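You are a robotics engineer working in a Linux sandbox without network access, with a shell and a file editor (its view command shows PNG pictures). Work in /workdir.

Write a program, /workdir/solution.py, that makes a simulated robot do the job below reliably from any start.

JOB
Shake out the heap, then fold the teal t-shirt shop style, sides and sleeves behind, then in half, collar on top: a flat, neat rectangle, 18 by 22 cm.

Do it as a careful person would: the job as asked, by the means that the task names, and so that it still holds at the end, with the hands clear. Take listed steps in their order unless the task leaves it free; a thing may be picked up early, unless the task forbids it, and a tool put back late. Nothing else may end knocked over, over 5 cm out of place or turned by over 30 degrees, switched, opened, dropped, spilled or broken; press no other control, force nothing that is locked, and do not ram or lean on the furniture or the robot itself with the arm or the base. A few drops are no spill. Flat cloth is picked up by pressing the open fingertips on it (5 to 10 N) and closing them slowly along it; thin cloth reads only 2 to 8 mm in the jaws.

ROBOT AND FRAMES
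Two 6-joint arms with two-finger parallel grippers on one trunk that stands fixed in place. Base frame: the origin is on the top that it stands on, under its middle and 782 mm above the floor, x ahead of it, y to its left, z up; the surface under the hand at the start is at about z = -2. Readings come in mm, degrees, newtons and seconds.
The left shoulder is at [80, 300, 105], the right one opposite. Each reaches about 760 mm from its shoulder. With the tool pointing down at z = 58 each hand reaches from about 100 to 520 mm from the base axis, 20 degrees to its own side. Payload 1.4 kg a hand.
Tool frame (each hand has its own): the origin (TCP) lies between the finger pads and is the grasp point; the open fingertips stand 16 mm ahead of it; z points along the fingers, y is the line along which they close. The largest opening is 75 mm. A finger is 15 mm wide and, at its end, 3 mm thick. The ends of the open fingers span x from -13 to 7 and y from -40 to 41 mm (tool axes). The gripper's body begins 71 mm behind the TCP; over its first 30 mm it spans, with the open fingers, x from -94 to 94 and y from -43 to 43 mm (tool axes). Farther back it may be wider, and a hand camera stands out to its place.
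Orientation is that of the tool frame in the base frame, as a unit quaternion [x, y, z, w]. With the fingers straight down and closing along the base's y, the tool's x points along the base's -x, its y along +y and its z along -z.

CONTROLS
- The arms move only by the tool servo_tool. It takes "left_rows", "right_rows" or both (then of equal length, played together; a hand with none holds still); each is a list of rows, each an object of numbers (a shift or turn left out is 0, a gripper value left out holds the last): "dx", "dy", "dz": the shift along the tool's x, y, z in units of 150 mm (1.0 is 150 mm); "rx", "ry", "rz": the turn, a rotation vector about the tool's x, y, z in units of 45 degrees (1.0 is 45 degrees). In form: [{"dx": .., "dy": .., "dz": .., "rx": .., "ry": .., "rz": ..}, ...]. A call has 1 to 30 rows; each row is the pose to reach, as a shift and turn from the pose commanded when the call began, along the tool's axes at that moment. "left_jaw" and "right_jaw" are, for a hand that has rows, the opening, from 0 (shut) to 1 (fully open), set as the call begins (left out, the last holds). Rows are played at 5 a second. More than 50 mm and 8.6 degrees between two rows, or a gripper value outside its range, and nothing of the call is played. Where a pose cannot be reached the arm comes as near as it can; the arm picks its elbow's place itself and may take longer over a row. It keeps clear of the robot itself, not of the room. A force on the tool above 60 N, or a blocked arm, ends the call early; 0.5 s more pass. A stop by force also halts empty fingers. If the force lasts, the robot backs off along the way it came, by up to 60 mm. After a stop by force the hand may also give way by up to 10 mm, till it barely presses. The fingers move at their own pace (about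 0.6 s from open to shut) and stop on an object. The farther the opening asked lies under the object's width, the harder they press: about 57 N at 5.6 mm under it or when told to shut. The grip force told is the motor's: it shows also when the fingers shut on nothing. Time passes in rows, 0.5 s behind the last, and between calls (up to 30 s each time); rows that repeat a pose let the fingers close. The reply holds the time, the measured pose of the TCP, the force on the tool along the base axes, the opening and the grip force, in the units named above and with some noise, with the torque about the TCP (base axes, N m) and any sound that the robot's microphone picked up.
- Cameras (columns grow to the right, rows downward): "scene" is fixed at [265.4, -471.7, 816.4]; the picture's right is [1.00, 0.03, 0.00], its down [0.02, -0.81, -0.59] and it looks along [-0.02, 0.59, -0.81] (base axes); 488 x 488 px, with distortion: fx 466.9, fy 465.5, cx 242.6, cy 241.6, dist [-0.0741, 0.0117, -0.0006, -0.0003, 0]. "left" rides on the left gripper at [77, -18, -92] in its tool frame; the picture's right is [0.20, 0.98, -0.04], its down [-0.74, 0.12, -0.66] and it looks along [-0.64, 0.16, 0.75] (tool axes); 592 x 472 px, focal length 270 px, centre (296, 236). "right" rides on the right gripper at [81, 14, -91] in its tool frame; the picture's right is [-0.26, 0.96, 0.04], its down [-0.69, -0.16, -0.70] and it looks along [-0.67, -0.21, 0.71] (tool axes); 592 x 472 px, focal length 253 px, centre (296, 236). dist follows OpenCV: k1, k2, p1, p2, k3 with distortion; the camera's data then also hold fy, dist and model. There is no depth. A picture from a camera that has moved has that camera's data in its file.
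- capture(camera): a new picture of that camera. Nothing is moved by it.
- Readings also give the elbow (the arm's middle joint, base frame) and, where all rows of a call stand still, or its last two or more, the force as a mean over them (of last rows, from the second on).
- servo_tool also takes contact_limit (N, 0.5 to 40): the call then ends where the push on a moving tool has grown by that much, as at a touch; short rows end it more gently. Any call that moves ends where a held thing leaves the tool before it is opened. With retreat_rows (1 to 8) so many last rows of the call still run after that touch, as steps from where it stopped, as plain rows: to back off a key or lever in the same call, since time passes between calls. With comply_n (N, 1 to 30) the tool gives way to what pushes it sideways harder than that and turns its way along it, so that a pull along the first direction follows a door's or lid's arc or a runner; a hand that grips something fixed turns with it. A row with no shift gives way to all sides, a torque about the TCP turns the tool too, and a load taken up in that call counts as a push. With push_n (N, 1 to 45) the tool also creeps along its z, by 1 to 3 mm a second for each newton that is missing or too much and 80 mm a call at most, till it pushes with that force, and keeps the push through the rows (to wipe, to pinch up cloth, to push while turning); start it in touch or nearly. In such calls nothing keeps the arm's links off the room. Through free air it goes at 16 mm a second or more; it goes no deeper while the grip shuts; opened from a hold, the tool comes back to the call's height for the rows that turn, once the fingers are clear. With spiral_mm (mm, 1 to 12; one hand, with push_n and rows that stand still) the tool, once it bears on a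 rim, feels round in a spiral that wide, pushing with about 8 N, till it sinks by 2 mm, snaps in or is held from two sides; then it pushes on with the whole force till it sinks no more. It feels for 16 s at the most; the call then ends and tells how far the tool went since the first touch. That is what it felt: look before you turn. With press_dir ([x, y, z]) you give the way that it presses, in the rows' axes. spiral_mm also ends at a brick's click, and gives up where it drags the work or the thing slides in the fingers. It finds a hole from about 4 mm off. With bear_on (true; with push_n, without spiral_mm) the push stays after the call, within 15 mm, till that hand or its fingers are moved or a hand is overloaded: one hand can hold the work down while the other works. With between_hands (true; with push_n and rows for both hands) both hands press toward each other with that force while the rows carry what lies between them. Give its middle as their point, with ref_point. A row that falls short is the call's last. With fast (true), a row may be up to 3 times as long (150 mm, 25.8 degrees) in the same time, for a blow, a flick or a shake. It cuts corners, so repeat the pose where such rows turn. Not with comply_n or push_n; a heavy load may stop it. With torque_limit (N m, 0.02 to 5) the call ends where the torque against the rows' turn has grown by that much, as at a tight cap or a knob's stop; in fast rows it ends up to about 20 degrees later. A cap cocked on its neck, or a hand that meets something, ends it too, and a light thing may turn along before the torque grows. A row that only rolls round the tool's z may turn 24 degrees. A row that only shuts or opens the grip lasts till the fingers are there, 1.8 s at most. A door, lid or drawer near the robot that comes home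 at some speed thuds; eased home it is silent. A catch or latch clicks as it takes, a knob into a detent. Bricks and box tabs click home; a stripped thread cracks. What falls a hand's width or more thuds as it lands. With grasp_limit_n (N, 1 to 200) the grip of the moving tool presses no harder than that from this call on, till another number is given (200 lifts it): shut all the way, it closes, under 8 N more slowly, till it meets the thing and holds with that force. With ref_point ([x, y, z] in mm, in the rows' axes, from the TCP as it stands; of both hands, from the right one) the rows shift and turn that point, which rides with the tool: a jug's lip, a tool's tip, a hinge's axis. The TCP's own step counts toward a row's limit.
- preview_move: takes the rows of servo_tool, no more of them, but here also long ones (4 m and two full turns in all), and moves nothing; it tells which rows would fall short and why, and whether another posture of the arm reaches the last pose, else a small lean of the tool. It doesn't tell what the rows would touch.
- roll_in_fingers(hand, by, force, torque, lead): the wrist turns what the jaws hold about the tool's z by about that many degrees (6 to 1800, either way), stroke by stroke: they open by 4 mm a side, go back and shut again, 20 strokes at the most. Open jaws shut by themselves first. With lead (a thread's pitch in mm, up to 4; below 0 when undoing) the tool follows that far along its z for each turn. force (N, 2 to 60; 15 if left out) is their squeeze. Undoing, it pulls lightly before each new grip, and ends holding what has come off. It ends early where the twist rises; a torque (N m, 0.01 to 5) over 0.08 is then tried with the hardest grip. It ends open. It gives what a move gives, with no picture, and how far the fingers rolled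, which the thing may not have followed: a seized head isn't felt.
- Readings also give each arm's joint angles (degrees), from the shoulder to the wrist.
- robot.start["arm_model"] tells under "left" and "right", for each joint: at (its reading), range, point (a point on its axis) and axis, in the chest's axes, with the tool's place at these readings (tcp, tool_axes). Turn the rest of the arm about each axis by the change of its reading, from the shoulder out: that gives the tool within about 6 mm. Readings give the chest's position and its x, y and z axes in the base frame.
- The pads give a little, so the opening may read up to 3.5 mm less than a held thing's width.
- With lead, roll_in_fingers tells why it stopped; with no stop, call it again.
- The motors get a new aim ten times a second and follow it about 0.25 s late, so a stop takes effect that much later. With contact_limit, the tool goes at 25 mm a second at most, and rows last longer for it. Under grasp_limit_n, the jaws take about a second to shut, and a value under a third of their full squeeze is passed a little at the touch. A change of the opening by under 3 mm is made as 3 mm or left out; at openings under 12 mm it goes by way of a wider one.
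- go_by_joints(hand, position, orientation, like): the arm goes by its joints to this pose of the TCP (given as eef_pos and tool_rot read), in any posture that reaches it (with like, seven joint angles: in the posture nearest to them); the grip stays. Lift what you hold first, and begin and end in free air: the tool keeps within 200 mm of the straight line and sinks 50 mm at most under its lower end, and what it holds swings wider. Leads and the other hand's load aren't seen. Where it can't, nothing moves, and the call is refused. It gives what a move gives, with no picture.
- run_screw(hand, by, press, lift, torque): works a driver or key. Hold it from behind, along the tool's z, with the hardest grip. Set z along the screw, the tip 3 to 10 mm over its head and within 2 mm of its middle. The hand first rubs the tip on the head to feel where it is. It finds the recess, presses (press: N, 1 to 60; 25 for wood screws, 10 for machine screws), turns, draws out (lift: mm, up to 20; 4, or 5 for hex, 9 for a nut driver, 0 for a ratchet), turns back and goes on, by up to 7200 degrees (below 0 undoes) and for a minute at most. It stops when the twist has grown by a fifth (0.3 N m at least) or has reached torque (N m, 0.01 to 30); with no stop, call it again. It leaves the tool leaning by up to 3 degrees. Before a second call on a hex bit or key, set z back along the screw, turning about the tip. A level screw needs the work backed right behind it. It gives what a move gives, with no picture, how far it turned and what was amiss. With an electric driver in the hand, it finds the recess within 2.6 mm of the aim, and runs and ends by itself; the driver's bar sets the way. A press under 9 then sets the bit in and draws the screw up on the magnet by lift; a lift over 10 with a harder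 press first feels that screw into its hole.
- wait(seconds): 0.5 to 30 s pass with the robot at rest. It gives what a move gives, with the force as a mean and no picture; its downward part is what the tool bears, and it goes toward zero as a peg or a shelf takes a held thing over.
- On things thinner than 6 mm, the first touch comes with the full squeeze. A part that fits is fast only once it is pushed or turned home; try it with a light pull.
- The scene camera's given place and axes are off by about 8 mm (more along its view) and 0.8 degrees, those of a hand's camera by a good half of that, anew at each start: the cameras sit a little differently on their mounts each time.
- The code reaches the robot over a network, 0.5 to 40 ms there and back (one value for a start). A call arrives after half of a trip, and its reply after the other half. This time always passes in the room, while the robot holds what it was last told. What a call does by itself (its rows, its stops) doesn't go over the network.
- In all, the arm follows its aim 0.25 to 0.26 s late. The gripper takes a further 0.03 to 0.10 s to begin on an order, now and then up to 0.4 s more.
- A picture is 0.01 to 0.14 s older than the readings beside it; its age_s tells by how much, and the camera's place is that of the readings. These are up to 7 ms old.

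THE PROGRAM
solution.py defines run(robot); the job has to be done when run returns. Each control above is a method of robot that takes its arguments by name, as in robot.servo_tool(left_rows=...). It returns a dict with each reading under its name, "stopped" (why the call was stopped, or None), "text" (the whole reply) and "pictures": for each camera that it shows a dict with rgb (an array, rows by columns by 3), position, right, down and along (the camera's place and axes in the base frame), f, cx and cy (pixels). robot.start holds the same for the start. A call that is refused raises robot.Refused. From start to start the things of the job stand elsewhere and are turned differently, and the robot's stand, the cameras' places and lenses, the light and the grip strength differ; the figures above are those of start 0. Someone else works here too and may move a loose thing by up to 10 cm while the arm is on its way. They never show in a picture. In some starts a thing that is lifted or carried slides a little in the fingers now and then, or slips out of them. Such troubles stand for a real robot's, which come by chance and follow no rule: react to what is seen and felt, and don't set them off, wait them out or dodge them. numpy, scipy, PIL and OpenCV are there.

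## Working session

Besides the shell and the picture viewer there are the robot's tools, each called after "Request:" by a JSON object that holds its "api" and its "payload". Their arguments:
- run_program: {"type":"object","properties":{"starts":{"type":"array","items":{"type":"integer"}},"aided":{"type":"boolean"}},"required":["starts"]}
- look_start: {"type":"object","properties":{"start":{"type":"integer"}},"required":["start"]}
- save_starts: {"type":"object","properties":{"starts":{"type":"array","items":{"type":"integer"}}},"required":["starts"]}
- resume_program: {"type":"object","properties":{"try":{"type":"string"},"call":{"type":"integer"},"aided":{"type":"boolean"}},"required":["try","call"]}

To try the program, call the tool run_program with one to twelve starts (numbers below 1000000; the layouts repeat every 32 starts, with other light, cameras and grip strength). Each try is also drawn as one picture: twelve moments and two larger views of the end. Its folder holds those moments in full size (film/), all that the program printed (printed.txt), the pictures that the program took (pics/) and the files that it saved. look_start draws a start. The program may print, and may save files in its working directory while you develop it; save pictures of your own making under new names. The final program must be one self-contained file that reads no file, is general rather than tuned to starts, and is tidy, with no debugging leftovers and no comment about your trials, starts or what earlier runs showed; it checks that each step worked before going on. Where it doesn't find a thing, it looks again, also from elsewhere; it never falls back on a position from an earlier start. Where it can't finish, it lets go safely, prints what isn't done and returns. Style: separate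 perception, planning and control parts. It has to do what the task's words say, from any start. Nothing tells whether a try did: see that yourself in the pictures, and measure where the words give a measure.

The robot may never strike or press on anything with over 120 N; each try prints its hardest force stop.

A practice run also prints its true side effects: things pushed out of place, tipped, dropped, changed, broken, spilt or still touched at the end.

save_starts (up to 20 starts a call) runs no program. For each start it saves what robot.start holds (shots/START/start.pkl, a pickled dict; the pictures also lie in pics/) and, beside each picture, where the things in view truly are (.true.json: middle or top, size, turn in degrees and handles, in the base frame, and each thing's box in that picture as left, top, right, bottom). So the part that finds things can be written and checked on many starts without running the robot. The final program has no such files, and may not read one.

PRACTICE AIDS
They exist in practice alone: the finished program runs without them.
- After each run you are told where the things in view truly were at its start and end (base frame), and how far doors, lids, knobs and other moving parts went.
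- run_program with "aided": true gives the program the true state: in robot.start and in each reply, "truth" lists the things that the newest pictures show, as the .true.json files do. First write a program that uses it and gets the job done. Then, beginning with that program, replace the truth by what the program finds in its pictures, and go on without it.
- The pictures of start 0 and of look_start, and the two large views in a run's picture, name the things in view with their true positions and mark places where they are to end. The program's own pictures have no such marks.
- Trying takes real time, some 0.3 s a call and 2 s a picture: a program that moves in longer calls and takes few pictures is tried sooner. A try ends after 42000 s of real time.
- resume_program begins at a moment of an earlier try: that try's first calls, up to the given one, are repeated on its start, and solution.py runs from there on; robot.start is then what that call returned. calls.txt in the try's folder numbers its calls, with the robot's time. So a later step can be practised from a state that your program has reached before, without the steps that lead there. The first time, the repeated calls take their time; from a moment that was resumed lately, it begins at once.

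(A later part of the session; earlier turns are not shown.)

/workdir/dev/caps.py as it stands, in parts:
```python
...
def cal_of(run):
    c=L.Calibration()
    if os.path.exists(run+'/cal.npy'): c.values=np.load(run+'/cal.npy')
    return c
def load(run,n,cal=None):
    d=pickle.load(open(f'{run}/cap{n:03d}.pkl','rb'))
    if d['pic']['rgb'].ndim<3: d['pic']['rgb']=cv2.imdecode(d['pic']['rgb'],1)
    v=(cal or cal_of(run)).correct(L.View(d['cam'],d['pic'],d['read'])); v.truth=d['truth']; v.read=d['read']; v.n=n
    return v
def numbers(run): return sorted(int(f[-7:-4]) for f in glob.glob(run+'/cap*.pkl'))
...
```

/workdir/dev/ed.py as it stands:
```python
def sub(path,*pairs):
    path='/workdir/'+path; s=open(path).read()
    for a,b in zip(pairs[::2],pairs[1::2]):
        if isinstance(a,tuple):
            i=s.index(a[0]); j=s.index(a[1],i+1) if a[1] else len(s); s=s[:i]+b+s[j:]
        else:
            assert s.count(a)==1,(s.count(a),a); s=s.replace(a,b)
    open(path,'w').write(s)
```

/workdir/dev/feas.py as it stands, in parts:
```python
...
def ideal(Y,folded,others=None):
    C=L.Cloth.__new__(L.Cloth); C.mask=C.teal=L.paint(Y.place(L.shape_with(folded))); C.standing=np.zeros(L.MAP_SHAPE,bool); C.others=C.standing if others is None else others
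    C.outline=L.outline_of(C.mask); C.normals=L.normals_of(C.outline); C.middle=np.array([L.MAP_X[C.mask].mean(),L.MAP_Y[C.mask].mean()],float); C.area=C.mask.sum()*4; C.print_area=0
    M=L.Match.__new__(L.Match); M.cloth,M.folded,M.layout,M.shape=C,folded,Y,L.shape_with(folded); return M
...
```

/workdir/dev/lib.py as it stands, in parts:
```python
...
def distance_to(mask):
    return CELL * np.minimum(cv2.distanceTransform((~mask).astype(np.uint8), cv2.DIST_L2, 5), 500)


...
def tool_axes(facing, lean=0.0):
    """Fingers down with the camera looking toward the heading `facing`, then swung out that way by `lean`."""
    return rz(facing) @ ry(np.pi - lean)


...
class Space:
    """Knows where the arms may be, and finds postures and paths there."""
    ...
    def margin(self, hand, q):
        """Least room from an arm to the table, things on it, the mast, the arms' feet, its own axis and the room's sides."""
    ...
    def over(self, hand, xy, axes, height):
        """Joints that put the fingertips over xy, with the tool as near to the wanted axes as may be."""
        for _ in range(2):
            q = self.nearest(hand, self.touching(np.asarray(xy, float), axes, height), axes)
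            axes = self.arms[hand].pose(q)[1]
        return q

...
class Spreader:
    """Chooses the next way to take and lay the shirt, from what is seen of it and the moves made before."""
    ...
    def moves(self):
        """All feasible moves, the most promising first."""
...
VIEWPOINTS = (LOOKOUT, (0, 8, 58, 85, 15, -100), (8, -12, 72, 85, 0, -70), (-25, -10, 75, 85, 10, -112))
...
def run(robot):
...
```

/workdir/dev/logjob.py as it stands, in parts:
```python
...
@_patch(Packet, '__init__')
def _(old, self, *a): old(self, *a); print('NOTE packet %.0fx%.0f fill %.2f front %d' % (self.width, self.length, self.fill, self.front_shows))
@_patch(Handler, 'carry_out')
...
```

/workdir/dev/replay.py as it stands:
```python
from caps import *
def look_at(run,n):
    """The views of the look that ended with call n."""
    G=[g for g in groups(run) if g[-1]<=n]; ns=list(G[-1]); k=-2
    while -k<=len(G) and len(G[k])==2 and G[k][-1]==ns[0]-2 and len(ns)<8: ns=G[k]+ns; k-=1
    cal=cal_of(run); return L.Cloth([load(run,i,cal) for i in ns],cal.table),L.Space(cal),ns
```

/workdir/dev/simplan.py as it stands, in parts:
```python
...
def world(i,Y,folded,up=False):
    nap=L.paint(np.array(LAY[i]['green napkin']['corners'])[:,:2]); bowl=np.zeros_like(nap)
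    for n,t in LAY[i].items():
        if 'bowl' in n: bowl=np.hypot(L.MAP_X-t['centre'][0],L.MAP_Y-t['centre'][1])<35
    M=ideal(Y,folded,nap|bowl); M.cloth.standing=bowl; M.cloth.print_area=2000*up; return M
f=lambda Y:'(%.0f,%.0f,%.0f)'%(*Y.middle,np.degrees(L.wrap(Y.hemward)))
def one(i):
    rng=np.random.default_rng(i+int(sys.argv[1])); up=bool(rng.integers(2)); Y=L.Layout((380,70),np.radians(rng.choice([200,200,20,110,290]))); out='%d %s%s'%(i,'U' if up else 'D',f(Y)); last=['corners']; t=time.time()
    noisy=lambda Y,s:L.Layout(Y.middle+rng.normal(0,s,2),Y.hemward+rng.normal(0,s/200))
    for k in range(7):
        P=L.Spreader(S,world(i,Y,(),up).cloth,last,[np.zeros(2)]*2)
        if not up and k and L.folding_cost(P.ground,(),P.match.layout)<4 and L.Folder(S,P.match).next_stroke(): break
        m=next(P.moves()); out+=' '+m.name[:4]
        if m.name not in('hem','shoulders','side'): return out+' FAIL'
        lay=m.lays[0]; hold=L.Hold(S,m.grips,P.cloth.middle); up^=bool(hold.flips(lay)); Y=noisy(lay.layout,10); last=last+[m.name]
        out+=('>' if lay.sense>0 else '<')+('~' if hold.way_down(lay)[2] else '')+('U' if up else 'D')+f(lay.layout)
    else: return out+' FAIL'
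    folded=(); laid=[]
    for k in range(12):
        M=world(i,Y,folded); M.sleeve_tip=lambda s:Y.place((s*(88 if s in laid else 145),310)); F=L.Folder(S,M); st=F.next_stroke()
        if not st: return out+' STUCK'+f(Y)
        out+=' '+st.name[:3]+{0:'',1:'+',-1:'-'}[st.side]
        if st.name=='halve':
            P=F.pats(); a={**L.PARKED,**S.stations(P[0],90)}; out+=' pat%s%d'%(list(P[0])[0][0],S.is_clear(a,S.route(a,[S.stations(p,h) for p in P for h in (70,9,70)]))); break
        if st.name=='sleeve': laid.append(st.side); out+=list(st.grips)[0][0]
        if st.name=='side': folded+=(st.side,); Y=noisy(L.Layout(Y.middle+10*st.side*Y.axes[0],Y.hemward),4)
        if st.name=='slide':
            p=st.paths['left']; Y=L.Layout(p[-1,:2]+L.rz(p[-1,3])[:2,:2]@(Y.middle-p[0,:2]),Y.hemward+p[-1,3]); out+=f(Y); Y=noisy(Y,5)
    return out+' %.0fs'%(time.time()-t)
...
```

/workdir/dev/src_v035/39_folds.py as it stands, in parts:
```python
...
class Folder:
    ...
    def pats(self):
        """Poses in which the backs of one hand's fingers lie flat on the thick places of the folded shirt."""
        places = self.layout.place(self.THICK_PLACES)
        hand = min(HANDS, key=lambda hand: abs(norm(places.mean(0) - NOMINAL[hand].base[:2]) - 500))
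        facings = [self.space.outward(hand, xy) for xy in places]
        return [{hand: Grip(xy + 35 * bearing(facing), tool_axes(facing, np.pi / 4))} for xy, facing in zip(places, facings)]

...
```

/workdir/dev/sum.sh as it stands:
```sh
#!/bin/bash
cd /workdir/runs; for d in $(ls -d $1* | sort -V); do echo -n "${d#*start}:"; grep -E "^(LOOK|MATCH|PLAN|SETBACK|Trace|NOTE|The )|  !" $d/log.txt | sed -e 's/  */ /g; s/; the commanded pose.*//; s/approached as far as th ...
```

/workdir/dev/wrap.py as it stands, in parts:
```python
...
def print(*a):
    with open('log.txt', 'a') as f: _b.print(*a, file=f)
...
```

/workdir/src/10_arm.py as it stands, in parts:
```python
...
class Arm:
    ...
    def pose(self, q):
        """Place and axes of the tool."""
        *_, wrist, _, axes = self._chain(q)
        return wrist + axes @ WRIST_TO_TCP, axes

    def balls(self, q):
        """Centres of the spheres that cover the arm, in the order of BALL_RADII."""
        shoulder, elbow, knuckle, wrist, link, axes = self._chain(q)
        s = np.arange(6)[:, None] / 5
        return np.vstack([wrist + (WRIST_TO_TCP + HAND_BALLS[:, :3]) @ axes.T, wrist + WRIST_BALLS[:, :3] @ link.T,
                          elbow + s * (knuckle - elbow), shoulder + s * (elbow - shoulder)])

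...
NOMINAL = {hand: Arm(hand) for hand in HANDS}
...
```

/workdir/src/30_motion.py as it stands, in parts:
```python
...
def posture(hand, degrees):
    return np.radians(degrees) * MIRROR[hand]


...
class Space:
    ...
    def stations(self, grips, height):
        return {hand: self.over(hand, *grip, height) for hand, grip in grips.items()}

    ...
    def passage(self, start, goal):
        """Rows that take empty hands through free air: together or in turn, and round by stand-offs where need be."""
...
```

```bash
cd /workdir/dev; grep -c "out of reach" ../runs/03[02]_*/log.txt | grep -v ":0"; cat > t.py <<'E'
from replay import *
np.set_printoptions(precision=0,suppress=True,linewidth=200)
S=L.Space(cal_of('/workdir/runs/035_start134'))
for h in (70,30,20,0):
    q=S.over('left',(227,261),L.tool_axes(np.radians(-36),np.radians(10)),h); b=S.arms['left'].balls(q); print(h,np.degrees(q),S.margin('left',q),b[8],b[3],b[-6],b[-5], S.arms['left'].pose(q)[0])
for r in sorted(glob.glob('/workdir/runs/035*')):
    cal=cal_of(r); o=[]
    for n in numbers(r)[:2]:
        v=load(r,n,cal); p,A=L.NOMINAL[v.camera].pose(v.joints[v.camera]); o.append(A.T@(v.given[0]-p))
    print(r[-3:],*o,end=' ;')
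E
python3 t.py
```

```text
../runs/030_start32/log.txt:23
../runs/030_start42/log.txt:1
../runs/032_start119/log.txt:1
../runs/032_start97/log.txt:1
70 [-14. -19. 131.  62.   3.  20.] 11.581401240921082 [144. 322. 164.] [249. 245. 172.] [ 67. 294. 107.] [ 50. 298. 157.] [227. 261.  78.]
30 [-14. -17. 138.  52.   3.  20.] 1.5178864364154236 [144. 322. 124.] [249. 245. 132.] [ 67. 294. 107.] [ 52. 297. 158.] [227. 261.  38.]
20 [-14. -16. 140.  49.   3.  20.] 0.14520532147064102 [144. 322. 114.] [249. 245. 122.] [ 67. 294. 107.] [ 53. 297. 158.] [227. 261.  28.]
0 [-14. -14. 144.  44.   3.  20.] 1.0242709230726206 [144. 322.  94.] [249. 245. 102.] [ 67. 294. 107.] [ 55. 297. 159.] [227. 261.   8.]
128 [ 84. -16. -92.] [ 82.  16. -91.] ;131 [ 85. -19. -96.] [ 86.  20. -95.] ;132 [ 86. -16. -95.] [ 84.  20. -94.] ;134 [ 78. -12. -93.] [ 75.  12. -91.] ;136 [ 76. -21. -91.] [ 84.   9. -92.] ;137 [ 83. -11. -90.] [ 82.  17. -92.] ;141 [ 81. -20. -94.] [ 76.  12. -93.] ;145 [ 85. -11. -96.] [ 86.  11. -94.] ;148 [ 77. -15. -93.] [ 84.  20. -95.] ;152 [ 81. -17. -93.] [ 85.  16. -96.] ;153 [ 85. -17. -94.] [ 83.  21. -94.] ;155 [ 88. -19. -95.] [ 78.  18. -91.] ;
```

```bash
cd /workdir/dev; python3 -c "
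import ed
ed.sub('src/30_motion.py','.min() - 44,','.min() - 53,')"; cd ..; ./build.sh dev/logjob.py; cd dev; cat > first.py <<'E'
from replay import *
from multiprocessing import Pool
import itertools
def one(run):
    n=[int(l.split()[1]) for l in open(run+'/log.txt') if l.startswith('LOOK')][0]
    C,S,_=look_at(run,n); S.to_standing=L.distance_to(C.standing); o=''
    for m in itertools.islice(L.Spreader(S,C).moves(),4):
        try: S.passage({h:L.posture(h,L.VIEWPOINTS[1]) for h in L.HANDS},{**L.PARKED,**S.stations(m.grips,110)}); o+=list(m.grips)[0][0]
        except L.Setback: o+='x'
    return run.split('start')[1]+':'+o
with Pool(2) as p: print(*p.map(one,sorted(glob.glob('/workdir/runs/03[025]_*'))))
E
python3 first.py; timeout 500 python3 simplan.py 2 | sed -e 's/([-0-9]*,[-0-9]*,[-0-9]*)//g' | cut -c1-70 | paste - - 
```

```text
32:llxl 34:llll 37:llll 38:xlll 39:llll 40:llll 42:lllx 44:lxlx 45:llll 49:lxll 52:lxll 57:llll 100:llll 107:llll 110:llll 111:llll 112:llll 114:llll 115:lllr 117:lllx 118:lllx 119:llll 97:llll 99:llll 128:llxl 131:llll 132:llll 134:xllx 136:llll 137:lllx 141:llll 145:lxll 148:lrll 152:llll 153:llll 155:lllxmultiprocessing.pool.RemoteTraceback: 
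"""
Traceback (most recent call last):
  File "/workdir/dev/simplan.py", line 27, in one
    P=F.pats(); a={**L.PARKED,**S.stations(P[0],90)}; out+=' pat%s%d'%(list(P[0])[0][0],S.is_clear(a,S.route(a,[S.stations(p,h) for p in P for h in (70,9,70)]))); break
      ^^^^^^
AttributeError: 'Folder' object has no attribute 'pats'
"""

The above exception was the direct cause of the following exception:

Traceback (most recent call last):
  File "/workdir/dev/simplan.py", line 35, in <module>
    for o in p.imap(one,[int(a) for a in sys.argv[2:]] or range(32)): print(o,flush=True)
             ~~~~~~^^^^^^^^^^^^^^^^^^^^^^^^^^^^^^^^^^^^^^^^^^^^^^^^^
AttributeError: 'Folder' object has no attribute 'pats'
```

```bash
cd /workdir/dev; python3 - <<'E'
import ed
ed.sub('dev/simplan.py',("            P=F.pats()","        if st.name=='sleeve'"),"            break\n","M=ideal(Y,folded,nap|bowl);","M=ideal(Y,folded,nap|bowl); S.to_standing=L.distance_to(bowl);")
E
timeout 550 python3 simplan.py 2 | sed -e 's/([-0-9]*,[-0-9]*,[-0-9]*)//g' | cut -c1-70 | paste - - 
```

```text
0 U shou<D sid- sli sid+ hal 6s	1 U shou<D sid+ sid- hal 4s
2 U side<U hem>D sid- sid+ hal 9s	3 U side>~D shou<D sid+ sid- hal 9s
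4 D shou<D sid- sid+ hal 4s	5 U shou<D sid- sli sid+ hal 5s
6 U hem>~D sli sid- sli sid+ hal 10s	7 D shou<D sid- sli sid+ hal 6s
8 U side<D shou<D sid+ sid- hal 7s	9 D hem<D side<D shou<~D sid- sli sid+ hal 11s
10 U shou<D sid+ sli sid- sli hal 7s	11 U side>~D shou<D sid- sli sid+ hal 9s
12 D shou<D sid+ sli sid- sli hal 8s	13 U shou<D sid- sid+ hal 4s
14 U shou<U side<D sid+ sli sid- hal 8s	15 U side<D shou<D sid+ sid- sli hal 8s
16 U shou<D sid- sid+ sli hal 6s	17 U shou<U shou<U hem<D side<D shou<D sli sid+ sli sid- sli hal 31s
18 U shou<D sid- sli sid+ hal 5s	19 D side>~D sid+ sli sid- hal 7s
20 U shou<D sid+ sli sid- sli hal 8s	21 D shou>~D sid- sid+ hal 5s
22 D side<D shou<D sid- sli sid+ hal 8s	23 U shou<D sid- sid+ hal 4s
24 U side>~D sid- sli sid+ hal 10s	25 D corn FAIL
26 U side<D shou<D sid+ sid- hal 7s	27 U shou<D sid- sli sid+ hal 5s
28 D side<D shou<D sid+ sid- hal 7s	29 U side>~D shou<D sid- sli sid+ hal 11s
30 U shou<D sid+ sli sid- hal 7s	31 U side>~D sid- sli sid+ hal 7s
```

Request:
{"api": "run_program", "payload": {"starts": [161,162,165,167,170,171,172,174,175,176,178,182], "aided": true}}

```text
start 161: the program ran to its end; ended at 511 s after 359 calls; force stops 0; side effects: none; picture: runs/042_start161/film.png
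truly, at the start (base frame, mm): teal t-shirt middle [324.0, 247.0, 24.0], its own corners (two of the hem, then the upper outer ends) [[328.0, 249.0, -2.0], [381.0, 272.0, -2.0], [389.0, 260.0, 8.0], [287.0, 219.0, -3.0]], the middle of its top edge [417.0, 190.0, -2.0], 23% lying open; green napkin middle [570.0, -225.0, -3.0], its own corners [[695.0, -370.0, -3.0], [715.0, -111.0, -3.0], [453.0, -86.0, -3.0], [433.0, -346.0, -3.0]], 100% lying open; lantern switch middle [726.0, -332.0, 28.0], turned to 0.0 degrees (shut 0.0, open 60.0); wind-up lantern middle [759.0, -394.0, 71.0], turned -152.0 degrees; bean bowl middle [761.0, 119.0, 22.0], turned 103.0 degrees; lemon half middle [791.0, -159.0, 12.0], turned 131.0 degrees
truly, at the end (base frame, mm): teal t-shirt middle [436.0, 92.0, 11.0], its own corners (two of the hem, then the upper outer ends) [[519.0, 151.0, 11.0], [536.0, 104.0, 5.0], [443.0, 136.0, 14.0], [414.0, 116.0, 5.0]], the middle of its top edge [532.0, 146.0, 19.0], 26% lying open; green napkin middle [570.0, -225.0, -3.0], its own corners [[695.0, -370.0, -3.0], [715.0, -111.0, -3.0], [454.0, -86.0, -3.0], [433.0, -346.0, -3.0]], 100% lying open; lantern crank middle [727.0, -410.0, 183.0], turned to 0.0 degrees (shut 0.0, open 360.0); lantern switch middle [726.0, -332.0, 28.0], turned to 0.0 degrees (shut 0.0, open 60.0)
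truly, parts that move: lantern switch turns from 0 (shut) to 60 (open) degrees: 0 at the start, 0 to 0 on the way, 0 at the end; lantern crank turns from 0 (shut) to 360 (open) degrees: 0 at the start, 0 to 0 on the way, 0 at the end; coffee mill crank turns from 0 (shut) to 360 (open) degrees: 0 at the start, 0 to 0 on the way, 0 at the end; coffee mill drawer slides from 0 (shut) to 75 (open) mm: 0 at the start, 0 to 0 on the way, 0 at the end

start 162: the program ran to its end; ended at 568 s after 407 calls; force stops 0; side effects: none; picture: runs/042_start162/film.png
truly, at the start (base frame, mm): teal t-shirt middle [396.0, 361.0, 18.0], its own corners (two of the hem, then the upper outer ends) [[415.0, 347.0, -5.0], [486.0, 334.0, -5.0], [455.0, 443.0, 19.0], [291.0, 367.0, -5.0]], the middle of its top edge [455.0, 271.0, -2.0], 26% lying open; green napkin middle [628.0, -136.0, -6.0], its own corners [[768.0, -265.0, -6.0], [759.0, -5.0, -6.0], [496.0, -11.0, -6.0], [505.0, -271.0, -6.0]], 100% lying open; bean bowl middle [799.0, 189.0, 19.0], turned 99.0 degrees
truly, at the end (base frame, mm): teal t-shirt middle [407.0, 151.0, 8.0], its own corners (two of the hem, then the upper outer ends) [[439.0, 248.0, 13.0], [478.0, 238.0, 0.0], [404.0, 209.0, 16.0], [382.0, 196.0, 2.0]], the middle of its top edge [495.0, 224.0, 13.0], 26% lying open
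truly, parts that move: coffee mill crank turns from 0 (shut) to 360 (open) degrees: -0 at the start, -0 to -0 on the way, -0 at the end

start 165: the program ran to its end; ended at 237 s after 182 calls; force stops 0; side effects: none; picture: runs/042_start165/film.png
truly, at the start (base frame, mm): teal t-shirt middle [330.0, 296.0, 19.0], its own corners (two of the hem, then the upper outer ends) [[413.0, 350.0, 2.0], [374.0, 346.0, 4.0], [365.0, 429.0, -1.0], [327.0, 186.0, -3.0]], the middle of its top edge [261.0, 368.0, 6.0], 24% lying open; green napkin middle [538.0, -225.0, -3.0], its own corners [[656.0, -376.0, -3.0], [689.0, -118.0, -3.0], [429.0, -81.0, -3.0], [395.0, -339.0, -3.0]], 100% lying open; lemon half middle [762.0, -173.0, 12.0], turned 107.0 degrees; bean bowl middle [715.0, 52.0, 22.0], turned 136.0 degrees; wind-up lantern middle [788.0, -437.0, 71.0], turned 165.0 degrees; lantern switch middle [806.0, -369.0, 28.0], turned to 0.0 degrees (shut 0.0, open 60.0)
truly, at the end (base frame, mm): teal t-shirt middle [468.0, 79.0, 9.0], its own corners (two of the hem, then the upper outer ends) [[503.0, 174.0, 4.0], [551.0, 116.0, 7.0], [501.0, 89.0, 11.0], [474.0, 58.0, 1.0]], the middle of its top edge [537.0, 157.0, -2.0], 26% lying open; green napkin middle [538.0, -225.0, -3.0], its own corners [[656.0, -376.0, -3.0], [689.0, -118.0, -3.0], [429.0, -81.0, -3.0], [395.0, -339.0, -3.0]], 100% lying open; lantern crank middle [753.0, -428.0, 182.0], turned to 0.0 degrees (shut 0.0, open 360.0); bean bowl middle [715.0, 52.0, 22.0], turned 136.0 degrees
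truly, parts that move: lantern switch turns from 0 (shut) to 60 (open) degrees: 0 at the start, 0 to 0 on the way, 0 at the end; coffee mill crank turns from 0 (shut) to 360 (open) degrees: 0 at the start, 0 to 0 on the way, 0 at the end; lantern crank turns from 0 (shut) to 360 (open) degrees: 0 at the start, 0 to 0 on the way, 0 at the end; coffee mill drawer slides from 0 (shut) to 75 (open) mm: 0 at the start, 0 to 0 on the way, 0 at the end

start 167: the program ran to its end; ended at 311 s after 233 calls; force stops 0; side effects: none; picture: runs/042_start167/film.png
truly, at the start (base frame, mm): teal t-shirt middle [313.0, 367.0, 21.0], its own corners (two of the hem, then the upper outer ends) [[386.0, 407.0, 0.0], [336.0, 466.0, 0.0], [310.0, 435.0, -1.0], [386.0, 275.0, -1.0]], the middle of its top edge [200.0, 370.0, 7.0], 24% lying open; green napkin middle [588.0, -117.0, -1.0], its own corners [[736.0, -239.0, -1.0], [712.0, 21.0, -1.0], [450.0, 0.0, -1.0], [474.0, -259.0, -1.0]], 100% lying open; bean bowl middle [716.0, 269.0, 24.0], turned 49.0 degrees
truly, at the end (base frame, mm): teal t-shirt middle [441.0, 115.0, 12.0], its own corners (two of the hem, then the upper outer ends) [[500.0, 197.0, 18.0], [510.0, 156.0, 4.0], [475.0, 136.0, 10.0], [436.0, 69.0, 8.0]], the middle of its top edge [507.0, 182.0, 3.0], 24% lying open; green napkin middle [588.0, -117.0, -1.0], its own corners [[736.0, -238.0, -1.0], [712.0, 21.0, -1.0], [450.0, -1.0, -1.0], [474.0, -259.0, -1.0]], 100% lying open; bean bowl middle [716.0, 269.0, 24.0], turned 49.0 degrees; lantern crank middle [843.0, -201.0, 185.0], turned to 0.0 degrees (shut 0.0, open 360.0)
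truly, parts that move: coffee mill crank turns from 0 (shut) to 360 (open) degrees: 0 at the start, 0 to 0 on the way, 0 at the end; lantern crank turns from 0 (shut) to 360 (open) degrees: 0 at the start, 0 to 0 on the way, 0 at the end; lantern switch turns from 0 (shut) to 60 (open) degrees: 0 at the start, 0 to 0 on the way, 0 at the end; coffee mill drawer slides from 0 (shut) to 75 (open) mm: 0 at the start, 0 to 0 on the way, 0 at the end

start 170: the program ran to its end; ended at 607 s after 417 calls; force stops 0; side effects: none; picture: runs/042_start170/film.png
truly, at the start (base frame, mm): teal t-shirt middle [325.0, 268.0, 28.0], its own corners (two of the hem, then the upper outer ends) [[389.0, 312.0, 21.0], [311.0, 338.0, 18.0], [316.0, 348.0, 0.0], [387.0, 307.0, 0.0]], the middle of its top edge [318.0, 276.0, 2.0], 19% lying open; green napkin middle [490.0, -224.0, 0.0], its own corners [[612.0, -371.0, 0.0], [637.0, -112.0, 0.0], [375.0, -83.0, 0.0], [350.0, -342.0, 0.0]], 100% lying open; wind-up lantern middle [712.0, -329.0, 74.0], turned -178.0 degrees; lantern switch middle [709.0, -259.0, 31.0], turned to 0.0 degrees (shut 0.0, open 60.0); bean bowl middle [666.0, 114.0, 25.0], turned 114.0 degrees; lemon half middle [709.0, -154.0, 15.0], turned 131.0 degrees
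truly, at the end (base frame, mm): teal t-shirt middle [433.0, 62.0, 12.0], its own corners (two of the hem, then the upper outer ends) [[506.0, 164.0, 18.0], [511.0, 107.0, 12.0], [428.0, 94.0, 12.0], [453.0, 22.0, 12.0]], the middle of its top edge [494.0, 141.0, 16.0], 28% lying open; lantern crank middle [676.0, -331.0, 186.0], turned to 0.0 degrees (shut 0.0, open 360.0); green napkin middle [490.0, -224.0, 0.0], its own corners [[612.0, -371.0, 0.0], [637.0, -112.0, 0.0], [375.0, -83.0, 0.0], [350.0, -342.0, 0.0]], 100% lying open; wind-up lantern middle [712.0, -329.0, 74.0], turned -178.0 degrees; lantern switch middle [709.0, -259.0, 31.0], turned to 0.0 degrees (shut 0.0, open 60.0); bean bowl middle [680.0, 112.0, 25.0], turned 117.0 degrees; lemon half middle [709.0, -154.0, 15.0], turned 131.0 degrees
truly, parts that move: lantern switch turns from 0 (shut) to 60 (open) degrees: 0 at the start, 0 to 0 on the way, 0 at the end; lantern crank turns from 0 (shut) to 360 (open) degrees: 0 at the start, 0 to 0 on the way, 0 at the end; coffee mill crank turns from 0 (shut) to 360 (open) degrees: -0 at the start, -0 to -0 on the way, -0 at the end; coffee mill drawer slides from 0 (shut) to 75 (open) mm: 0 at the start, 0 to 0 on the way, 0 at the end

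start 171: the program ran to its end; ended at 466 s after 312 calls; force stops 0; side effects: none; picture: runs/042_start171/film.png
truly, at the start (base frame, mm): teal t-shirt middle [344.0, 350.0, 25.0], its own corners (two of the hem, then the upper outer ends) [[373.0, 395.0, -4.0], [344.0, 379.0, -4.0], [315.0, 339.0, -5.0], [361.0, 417.0, -4.0]], the middle of its top edge [225.0, 345.0, -4.0], 20% lying open; green napkin middle [586.0, -187.0, -5.0], its own corners [[719.0, -324.0, -5.0], [725.0, -64.0, -5.0], [462.0, -55.0, -5.0], [456.0, -315.0, -5.0]], 100% lying open; bean bowl middle [710.0, 191.0, 20.0], turned 146.0 degrees; lantern crank middle [798.0, -237.0, 180.0], turned to 0.0 degrees (shut 0.0, open 360.0); wind-up lantern middle [828.0, -256.0, 69.0], turned 149.0 degrees
truly, at the end (base frame, mm): teal t-shirt middle [467.0, 118.0, 7.0], its own corners (two of the hem, then the upper outer ends) [[536.0, 205.0, 7.0], [528.0, 173.0, 6.0], [450.0, 142.0, 16.0], [457.0, 91.0, 0.0]], the middle of its top edge [521.0, 214.0, 13.0], 25% lying open; green napkin middle [586.0, -187.0, -5.0], its own corners [[719.0, -324.0, -5.0], [725.0, -64.0, -5.0], [462.0, -55.0, -5.0], [456.0, -315.0, -5.0]], 100% lying open; lantern crank middle [798.0, -237.0, 180.0], turned to 0.0 degrees (shut 0.0, open 360.0); bean bowl middle [710.0, 191.0, 20.0], turned 146.0 degrees
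truly, parts that move: lantern crank turns from 0 (shut) to 360 (open) degrees: 0 at the start, 0 to 0 on the way, 0 at the end; coffee mill crank turns from 0 (shut) to 360 (open) degrees: 0 at the start, 0 to 0 on the way, 0 at the end; lantern switch turns from 0 (shut) to 60 (open) degrees: 0 at the start, 0 to 0 on the way, 0 at the end; coffee mill drawer slides from 0 (shut) to 75 (open) mm: 0 at the start, 0 to 0 on the way, 0 at the end

start 172: the program ran to its end; ended at 575 s after 369 calls; force stops 0; side effects: none; picture: runs/042_start172/film.png
truly, at the start (base frame, mm): teal t-shirt middle [309.0, 220.0, 25.0], its own corners (two of the hem, then the upper outer ends) [[345.0, 162.0, -2.0], [339.0, 206.0, 15.0], [397.0, 235.0, -3.0], [229.0, 154.0, -3.0]], the middle of its top edge [340.0, 314.0, 3.0], 20% lying open; green napkin middle [542.0, -290.0, -3.0], its own corners [[666.0, -434.0, -3.0], [687.0, -175.0, -3.0], [425.0, -151.0, -3.0], [404.0, -410.0, -3.0]], 100% lying open; lemon half middle [773.0, -217.0, 13.0], turned 133.0 degrees; wind-up lantern middle [786.0, -384.0, 71.0], turned 118.0 degrees; bean bowl middle [704.0, 41.0, 22.0], turned 86.0 degrees
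truly, at the end (base frame, mm): teal t-shirt middle [450.0, 31.0, 10.0], its own corners (two of the hem, then the upper outer ends) [[534.0, 85.0, 13.0], [545.0, 53.0, 12.0], [461.0, 92.0, 9.0], [443.0, 36.0, 17.0]], the middle of its top edge [547.0, 73.0, 12.0], 26% lying open; green napkin middle [542.0, -290.0, -3.0], its own corners [[666.0, -434.0, -3.0], [687.0, -175.0, -3.0], [425.0, -151.0, -3.0], [404.0, -410.0, -3.0]], 100% lying open; lantern crank middle [770.0, -353.0, 183.0], turned to 0.0 degrees (shut 0.0, open 360.0); bean bowl middle [704.0, 41.0, 22.0], turned 86.0 degrees
truly, parts that move: lantern crank turns from 0 (shut) to 360 (open) degrees: 0 at the start, 0 to 0 on the way, 0 at the end; coffee mill crank turns from 0 (shut) to 360 (open) degrees: 0 at the start, 0 to 0 on the way, 0 at the end; coffee mill drawer slides from 0 (shut) to 75 (open) mm: 0 at the start, 0 to 0 on the way, 0 at the end; lantern switch turns from 0 (shut) to 60 (open) degrees: 0 at the start, 0 to 0 on the way, 0 at the end

start 174: the program ran to its end; ended at 720 s after 488 calls; force stops 0; side effects: none; picture: runs/042_start174/film.png
truly, at the start (base frame, mm): teal t-shirt middle [335.0, 335.0, 28.0], its own corners (two of the hem, then the upper outer ends) [[372.0, 317.0, 1.0], [373.0, 384.0, 1.0], [363.0, 411.0, 13.0], [341.0, 251.0, 1.0]], the middle of its top edge [389.0, 414.0, 2.0], 21% lying open; green napkin middle [621.0, -149.0, 0.0], its own corners [[757.0, -284.0, 0.0], [756.0, -23.0, 0.0], [493.0, -21.0, 0.0], [494.0, -281.0, 0.0]], 100% lying open; bean bowl middle [775.0, 125.0, 25.0], turned 67.0 degrees
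truly, at the end (base frame, mm): teal t-shirt middle [376.0, 138.0, 12.0], its own corners (two of the hem, then the upper outer ends) [[421.0, 208.0, 5.0], [484.0, 171.0, 16.0], [374.0, 159.0, 5.0], [418.0, 165.0, 8.0]], the middle of its top edge [458.0, 215.0, 5.0], 28% lying open; green napkin middle [622.0, -149.0, 0.0], its own corners [[756.0, -285.0, 0.0], [759.0, -25.0, 0.0], [496.0, -19.0, 0.0], [493.0, -278.0, 0.0]], 100% lying open
truly, parts that move: coffee mill crank turns from 0 (shut) to 360 (open) degrees: -0 at the start, -0 to -0 on the way, -0 at the end; lantern crank turns from 0 (shut) to 360 (open) degrees: 0 at the start, 0 to 0 on the way, 0 at the end; coffee mill drawer slides from 0 (shut) to 75 (open) mm: 0 at the start, 0 to 0 on the way, 0 at the end; lantern switch turns from 0 (shut) to 60 (open) degrees: 0 at the start, 0 to 0 on the way, 0 at the end
ne 1808, in _
    if _STATE.get('t', 0) > T_LIMIT[0] and not _STATE.get('stroke'): old(self); print('LOOK', _STATE['n']); raise SystemError('time')
                                                                                                            ^^^^^^^^^^^^^^^^^^^^^^^^^
SystemError: time

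start 175: the program ran to its end; ended at 758 s after 512 calls; force stops 0; side effects: none; picture: runs/042_start175/film.png
truly, at the start (base frame, mm): teal t-shirt middle [376.0, 271.0, 25.0], its own corners (two of the hem, then the upper outer ends) [[432.0, 261.0, 0.0], [399.0, 337.0, 1.0], [369.0, 369.0, 0.0], [428.0, 195.0, 0.0]], the middle of its top edge [274.0, 293.0, 7.0], 20% lying open; green napkin middle [566.0, -237.0, -1.0], its own corners [[684.0, -387.0, -1.0], [716.0, -129.0, 0.0], [455.0, -93.0, -1.0], [424.0, -352.0, 0.0]], 100% lying open; lantern crank middle [729.0, -388.0, 185.0], turned to 0.0 degrees (shut 0.0, open 360.0); wind-up lantern middle [765.0, -391.0, 74.0], turned 176.0 degrees; lantern switch middle [770.0, -320.0, 31.0], turned to 0.0 degrees (shut 0.0, open 60.0); lemon half middle [793.0, -177.0, 15.0], turned 79.0 degrees
truly, at the end (base frame, mm): teal t-shirt middle [434.0, 44.0, 12.0], its own corners (two of the hem, then the upper outer ends) [[529.0, 99.0, 15.0], [539.0, 69.0, 14.0], [449.0, 16.0, 10.0], [381.0, 98.0, 13.0]], the middle of its top edge [514.0, 106.0, 12.0], 25% lying open; green napkin middle [566.0, -237.0, -1.0], its own corners [[684.0, -387.0, -1.0], [716.0, -129.0, 0.0], [456.0, -93.0, -1.0], [424.0, -352.0, 0.0]], 100% lying open; lantern crank middle [729.0, -388.0, 185.0], turned to 0.0 degrees (shut 0.0, open 360.0)
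truly, parts that move: lantern crank turns from 0 (shut) to 360 (open) degrees: 0 at the start, 0 to 0 on the way, 0 at the end; lantern switch turns from 0 (shut) to 60 (open) degrees: 0 at the start, 0 to 0 on the way, 0 at the end; coffee mill crank turns from 0 (shut) to 360 (open) degrees: 0 at the start, 0 to 0 on the way, 0 at the end

start 176: the program ran to its end; ended at 706 s after 471 calls; force stops 0; side effects: none; picture: runs/042_start176/film.png
truly, at the start (base frame, mm): teal t-shirt middle [391.0, 320.0, 18.0], its own corners (two of the hem, then the upper outer ends) [[447.0, 363.0, -5.0], [380.0, 388.0, -6.0], [326.0, 388.0, -6.0], [477.0, 315.0, -6.0]], the middle of its top edge [312.0, 270.0, -2.0], 22% lying open; green napkin middle [634.0, -139.0, -7.0], its own corners [[778.0, -265.0, -7.0], [762.0, -5.0, -6.0], [499.0, -18.0, -7.0], [516.0, -278.0, -6.0]], 100% lying open; bean bowl middle [743.0, 243.0, 19.0], turned 57.0 degrees
truly, at the end (base frame, mm): teal t-shirt middle [318.0, 5.0, 0.0], its own corners (two of the hem, then the upper outer ends) [[372.0, 247.0, -3.0], [538.0, 82.0, -5.0], [412.0, -166.0, -6.0], [218.0, 52.0, 12.0]], the middle of its top edge [199.0, -141.0, -5.0], 75% lying open; green napkin middle [634.0, -139.0, -7.0], its own corners [[778.0, -265.0, -7.0], [761.0, -5.0, -6.0], [499.0, -19.0, -7.0], [516.0, -278.0, -6.0]], 100% lying open; bean bowl middle [743.0, 243.0, 19.0], turned 57.0 degrees
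truly, parts that move: coffee mill crank turns from 0 (shut) to 360 (open) degrees: 0 at the start, 0 to 0 on the way, 0 at the end; lantern switch turns from 0 (shut) to 60 (open) degrees: 0 at the start, 0 to 0 on the way, 0 at the end
ne 1808, in _
    if _STATE.get('t', 0) > T_LIMIT[0] and not _STATE.get('stroke'): old(self); print('LOOK', _STATE['n']); raise SystemError('time')
                                                                                                            ^^^^^^^^^^^^^^^^^^^^^^^^^
SystemError: time

start 178: the program ran to its end; ended at 709 s after 588 calls; force stops 0; side effects: none; picture: runs/042_start178/film.png
truly, at the start (base frame, mm): teal t-shirt middle [296.0, 287.0, 23.0], its own corners (two of the hem, then the upper outer ends) [[268.0, 271.0, -4.0], [299.0, 217.0, -4.0], [346.0, 191.0, 22.0], [241.0, 345.0, -4.0]], the middle of its top edge [302.0, 206.0, 11.0], 20% lying open; green napkin middle [559.0, -227.0, -5.0], its own corners [[696.0, -361.0, -5.0], [694.0, -100.0, -5.0], [431.0, -98.0, -5.0], [433.0, -358.0, -5.0]], 100% lying open; wind-up lantern middle [772.0, -344.0, 70.0], turned 126.0 degrees; bean bowl middle [760.0, 115.0, 20.0], turned 43.0 degrees
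truly, at the end (base frame, mm): teal t-shirt middle [316.0, 42.0, 5.0], its own corners (two of the hem, then the upper outer ends) [[452.0, 229.0, -4.0], [504.0, 76.0, -4.0], [339.0, -138.0, 6.0], [189.0, 159.0, -4.0]], the middle of its top edge [200.0, -34.0, 32.0], 65% lying open; green napkin middle [559.0, -227.0, -5.0], its own corners [[696.0, -361.0, -5.0], [694.0, -100.0, -5.0], [431.0, -98.0, -5.0], [433.0, -358.0, -4.0]], 100% lying open
truly, parts that move: lantern crank turns from 0 (shut) to 360 (open) degrees: 0 at the start, 0 to 0 on the way, 0 at the end; coffee mill crank turns from 0 (shut) to 360 (open) degrees: -0 at the start, -0 to -0 on the way, -0 at the end; coffee mill drawer slides from 0 (shut) to 75 (open) mm: -0 at the start, -0 to -0 on the way, -0 at the end; lantern switch turns from 0 (shut) to 60 (open) degrees: 0 at the start, 0 to 0 on the way, 0 at the end
ne 1808, in _
    if _STATE.get('t', 0) > T_LIMIT[0] and not _STATE.get('stroke'): old(self); print('LOOK', _STATE['n']); raise SystemError('time')
                                                                                                            ^^^^^^^^^^^^^^^^^^^^^^^^^
SystemError: time

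start 182: the program ran to its end; ended at 311 s after 234 calls; force stops 0; side effects: none; picture: runs/042_start182/film.png
truly, at the start (base frame, mm): teal t-shirt middle [315.0, 276.0, 18.0], its own corners (two of the hem, then the upper outer ends) [[227.0, 268.0, -6.0], [284.0, 268.0, 24.0], [249.0, 213.0, 23.0], [364.0, 348.0, -7.0]], the middle of its top edge [261.0, 188.0, -2.0], 21% lying open; green napkin middle [562.0, -178.0, -8.0], its own corners [[705.0, -306.0, -8.0], [692.0, -46.0, -7.0], [429.0, -56.0, -8.0], [442.0, -315.0, -7.0]], 100% lying open; bean bowl middle [637.0, 151.0, 18.0], turned 46.0 degrees; lantern crank middle [784.0, -353.0, 178.0], turned to 0.0 degrees (shut 0.0, open 360.0); lantern switch middle [788.0, -274.0, 24.0], turned to 0.0 degrees (shut 0.0, open 60.0); wind-up lantern middle [816.0, -338.0, 67.0], turned -156.0 degrees; lemon half middle [771.0, -93.0, 8.0], turned 52.0 degrees; near right chair middle [534.0, 335.0, -261.0], turned 4.0 degrees
truly, at the end (base frame, mm): teal t-shirt middle [456.0, 128.0, 5.0], its own corners (two of the hem, then the upper outer ends) [[512.0, 207.0, 2.0], [528.0, 180.0, 6.0], [481.0, 87.0, 9.0], [418.0, 135.0, 1.0]], the middle of its top edge [509.0, 225.0, -6.0], 26% lying open; green napkin middle [562.0, -178.0, -7.0], its own corners [[705.0, -306.0, -8.0], [691.0, -46.0, -7.0], [429.0, -56.0, -7.0], [442.0, -315.0, -7.0]], 100% lying open; bean bowl middle [637.0, 151.0, 18.0], turned 46.0 degrees; lantern crank middle [784.0, -353.0, 178.0], turned to 0.0 degrees (shut 0.0, open 360.0)
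truly, parts that move: lantern crank turns from 0 (shut) to 360 (open) degrees: 0 at the start, 0 to 0 on the way, 0 at the end; lantern switch turns from 0 (shut) to 60 (open) degrees: 0 at the start, 0 to 0 on the way, 0 at the end; coffee mill crank turns from 0 (shut) to 360 (open) degrees: 0 at the start, 0 to 0 on the way, 0 at the end
```

```bash
cd /workdir; dev/sum.sh 042 | sed -e 's/|The shirt is folded[^|]*|/DONE/; s/NOTE packet //; s/<([-0-9]*)/</g; s/>([-0-9]*)/>/g'; cat > dev/packets.sh <<'E'
#!/bin/bash
cd /workdir/dev; A=""; for r in ../runs/$1_*; do n=$(grep -B1 "NOTE packet" $r/log.txt | grep LOOK | awk '{print $2}' | paste -sd,); [ -n "$n" ] && A="$A $(basename $r):$n"; done; H=170 python3 zoom.py 5 320 $A
E
chmod +x dev/packets.sh; dev/packets.sh 042
```

```text
161: #27[.24] heap #50[.33] end #67[.39] ends< #90[.50] corn< #114[f54s72 D] shou< #140[f23s20 D] shou< #162[f21s24 D] hem> #189[f92s13 D] shou< #212[f12s22 D] hem> #239[f52s42 D] shou< #261[f11s21 D] hem> #288[f10s0 D][f10] SIDE- #309[f10] SIDE+ #327[f8] HALVE #342 BRUSHr #350 PATr #359 |191x228 fill 0.92 front 1| DONE t510.6 w4446
162: #27[.27] heap #47[.25] end #66[.33] ends< #92[.59] corn< #118[f50 U] hem> #143[f48s62 D] shou< #167[f40s69 D] shou< #191[f26s56 D] hem> #221[f32s42 D] shou< #247[f6s30 D] shou< #273[f8s32 D] hem> #299[f7s34 D] shou< #325[f10s10 D][f10] SIDE- #345[f15] SIDE+ #364[f21] HALVE #384 BRUSHl #395 PATr #407 |187x222 fill 0.86 front 1| DONE t568.1 w4752
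165: #24[.24] heap #41[.41] end #58[.41] ends< #81[f151 U] shou< #104[f11s0 D][f11] SIDE- #122[f18] SLIDE #134[f16] SIDE+ #150[f9] HALVE #165 BRUSHr #173 PATr #182 |194x218 fill 0.93 front 1| DONE t236.6 w2054
167: #27[.25] heap #44[.21] end #61[.32] ends< #89[f182 U] shou< #109[f26s36 D] shou< #134[f35s2 D] hem> #158[f4s0 D][f4] SIDE- #174[f7] SLIDE #186[f8] SIDE+ #201[f24] HALVE #216 BRUSHr #224 PATr #233 |166x228 fill 0.91 front 1| DONE t310.5 w2814
170: #21[.17] heap #38[.20] end #55[.43] corn< #75[f145s4 D] shou< #95[f22 U] shou< #115[f6 U] side> #137[f28s73 D] shou< #157[f23s64 D] shou< #178[f8s51 D] hem> #203[f7s0 D][f7] SIDE+ #220 #226[f89s125 D] hem> |the way is not clear carry_out/pinch/press/move/follow| #238[f90s125 D] hem> #264[f98s44 D] shou< #290[f109s53 D] side< #313[f18s12 D][f18] SLIDE #326[f10] SLIDE #338[f7] SIDE+ #355[f11] SIDE- #370[f15] HALVE |the cloth is not in the fingers stroke/pinch/check_held| #384[f14] HALVE #400 BRUSHr #408 PATr #417 |196x219 fill 0.91 front 1| DONE t607.3 w5199
171: #27[.22] heap #44[.25] end #61[.34] ends< #83[f106s38 D] hem> | ! stopped in row 7 (left hand): the held thing left the tool| |a move ended early carry_out/spread/follow/play| #112[.39] corn< #132[f102 U] shou< #153[f15s43 D] shou< #172[f12s48 D] shou< #192[f8s46 D] side< #215[f9s32 D] shou< #235[f8s6 D][f8] SIDE- #251[f14] SLIDE #263[f12] SIDE+ #278[f15] HALVE #295 BRUSHl #303 PATr #312 |190x219 fill 0.93 front 1| DONE t465.6 w4346
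172: #21[.21] heap #38[.36] end #56[.39] ends< #80[f179s0 D] shou< #103[f18 U] shou< #123[f8 U] hem< #146[f17s0 D] shou< #169[f14 U] shou< #189[f10 U] shou< #209[f15 U] side> #232[f11s49 D] hem> #255[f63s38 D] shou< #278[f22s0 D] hem> #301[f4s0 D][f4] SIDE+ #319[f4] SIDE- #337[f10] HALVE #352 BRUSHr #360 PATr #369 |185x219 fill 0.94 front 1| DONE t574.9 w4938
174: #27[.23] heap #44[.30] end #61[.43] corn< #81[f89 U] hem> #100[f107s91 D] shou< #124[f8s27 D] hem> #149[f5s18 D] shou< #170[f8s16 D][f8] SIDE+ #185[f10] SIDE- #203[f16] HALVE #218 BRUSHr #226 PATr #235 |210x213 fill 0.94 front 1| #241[.25] heap #258[.23] end #275[.35] ends< #300[f164s0 D] shou< #322[f49 U] side< #343[f23s11 D] shou< #365[f8s21 D] shou< #386[f13s24 D] side< #407[f9s15 D][f9] SIDE+ #422[f9] SLIDE #434[f8] SIDE- #450[f8] HALVE #465 BRUSHr #473 PATr #482 |NOTE packet 215x218 fill 0.91 front 1| #488 |Traceback (most recent call last):| t720.3 w6263
175: #27[.20] heap #50[.22] end #68[.34] ends< #96[f83s151 D] hem< #125[.65] corn< #153[.50] corn< #179[f6s0 D] shou< #207[f4s20 D] hem> #231[f6s0 D][f6] SIDE+ #250[f16] SIDE- #268[f14] HALVE #284 BRUSHr #292 PATr #301 |205x212 fill 0.91 front 1| #307[.23] heap #324[.28] end #342[.31] ends< #368[f182s0 D] side< #393[f26s7 D] shou< #421[f4s33 D] hem> #446[f4s0 D][f4] SIDE+ #462[f6] SIDE- #480[f6] HALVE #495 BRUSHr #503 PATr #512 |NOTE packet 181x213 fill 0.96 front 1| DONE t757.6 w6055
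176: #27[.22] heap #45[.31] end #63[.33] ends< #90[f171s3 D] shou< #117[f60s74 D] shou< #144[f28s28 D] side< #164[f10s14 D][f10] SIDE+ | ! stopped in row 2 (right hand): the held thing left the tool| |a move ended early stroke/pinch/move/follow/play| #182[f12] SIDE+ #198[f19] SLIDE #212[f20] SIDE- #229[f13] HALVE #245 BRUSHr #253 PATr #262 |202x221 fill 0.93 front 1| #268[.23] heap #285[.25] end #303[.36] ends< #327[.56] corn< #352[f21 U] shou< #375[.58] corn< #398[f77s127 D] shou< #423[.62] corn< #448[f132 U] shou< #471 |Traceback (most recent call last):| t705.4 w5874
178: #27[.21] heap #50[.44] corn< #77[f106s72 D] side< #107[f51s74 D] side< #137[f6s0 D][f6] SIDE+ #158[f11] SLIDE #178[f14] SIDE- #202[f8] SLIDE #222[f10] HALVE #246 BRUSHr #260 PATr #275 |201x228 fill 0.90 front 1| #287[.24] heap #310[.28] end #327[.40] ends< #361[f174s0 D] side< #389[f21s0 D] shou< #420[f7s40 D] hem> #450[f6s9 D][f6] SIDE+ #468[f14] SIDE- #486[f13] SLIDE #501[f16] HALVE |the cloth is not in the fingers stroke/pinch/check_held| #523[f23] #529[.50] corn< #560[f17 U] shou< #588 |Traceback (most recent call last):| t708.8 w5418
182: #24[.21] heap #41[.28] end #59[.30] ends< #85[.46] corn< #109[f33s16 D] side< #133[f70s32 D] shou< #159[f6s6 D][f6] SIDE- #180[f13] SIDE+ #199[f11] HALVE #217 BRUSHl #225 PATr #234 |187x211 fill 0.94 front 1| DONE t310.6 w2956
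```

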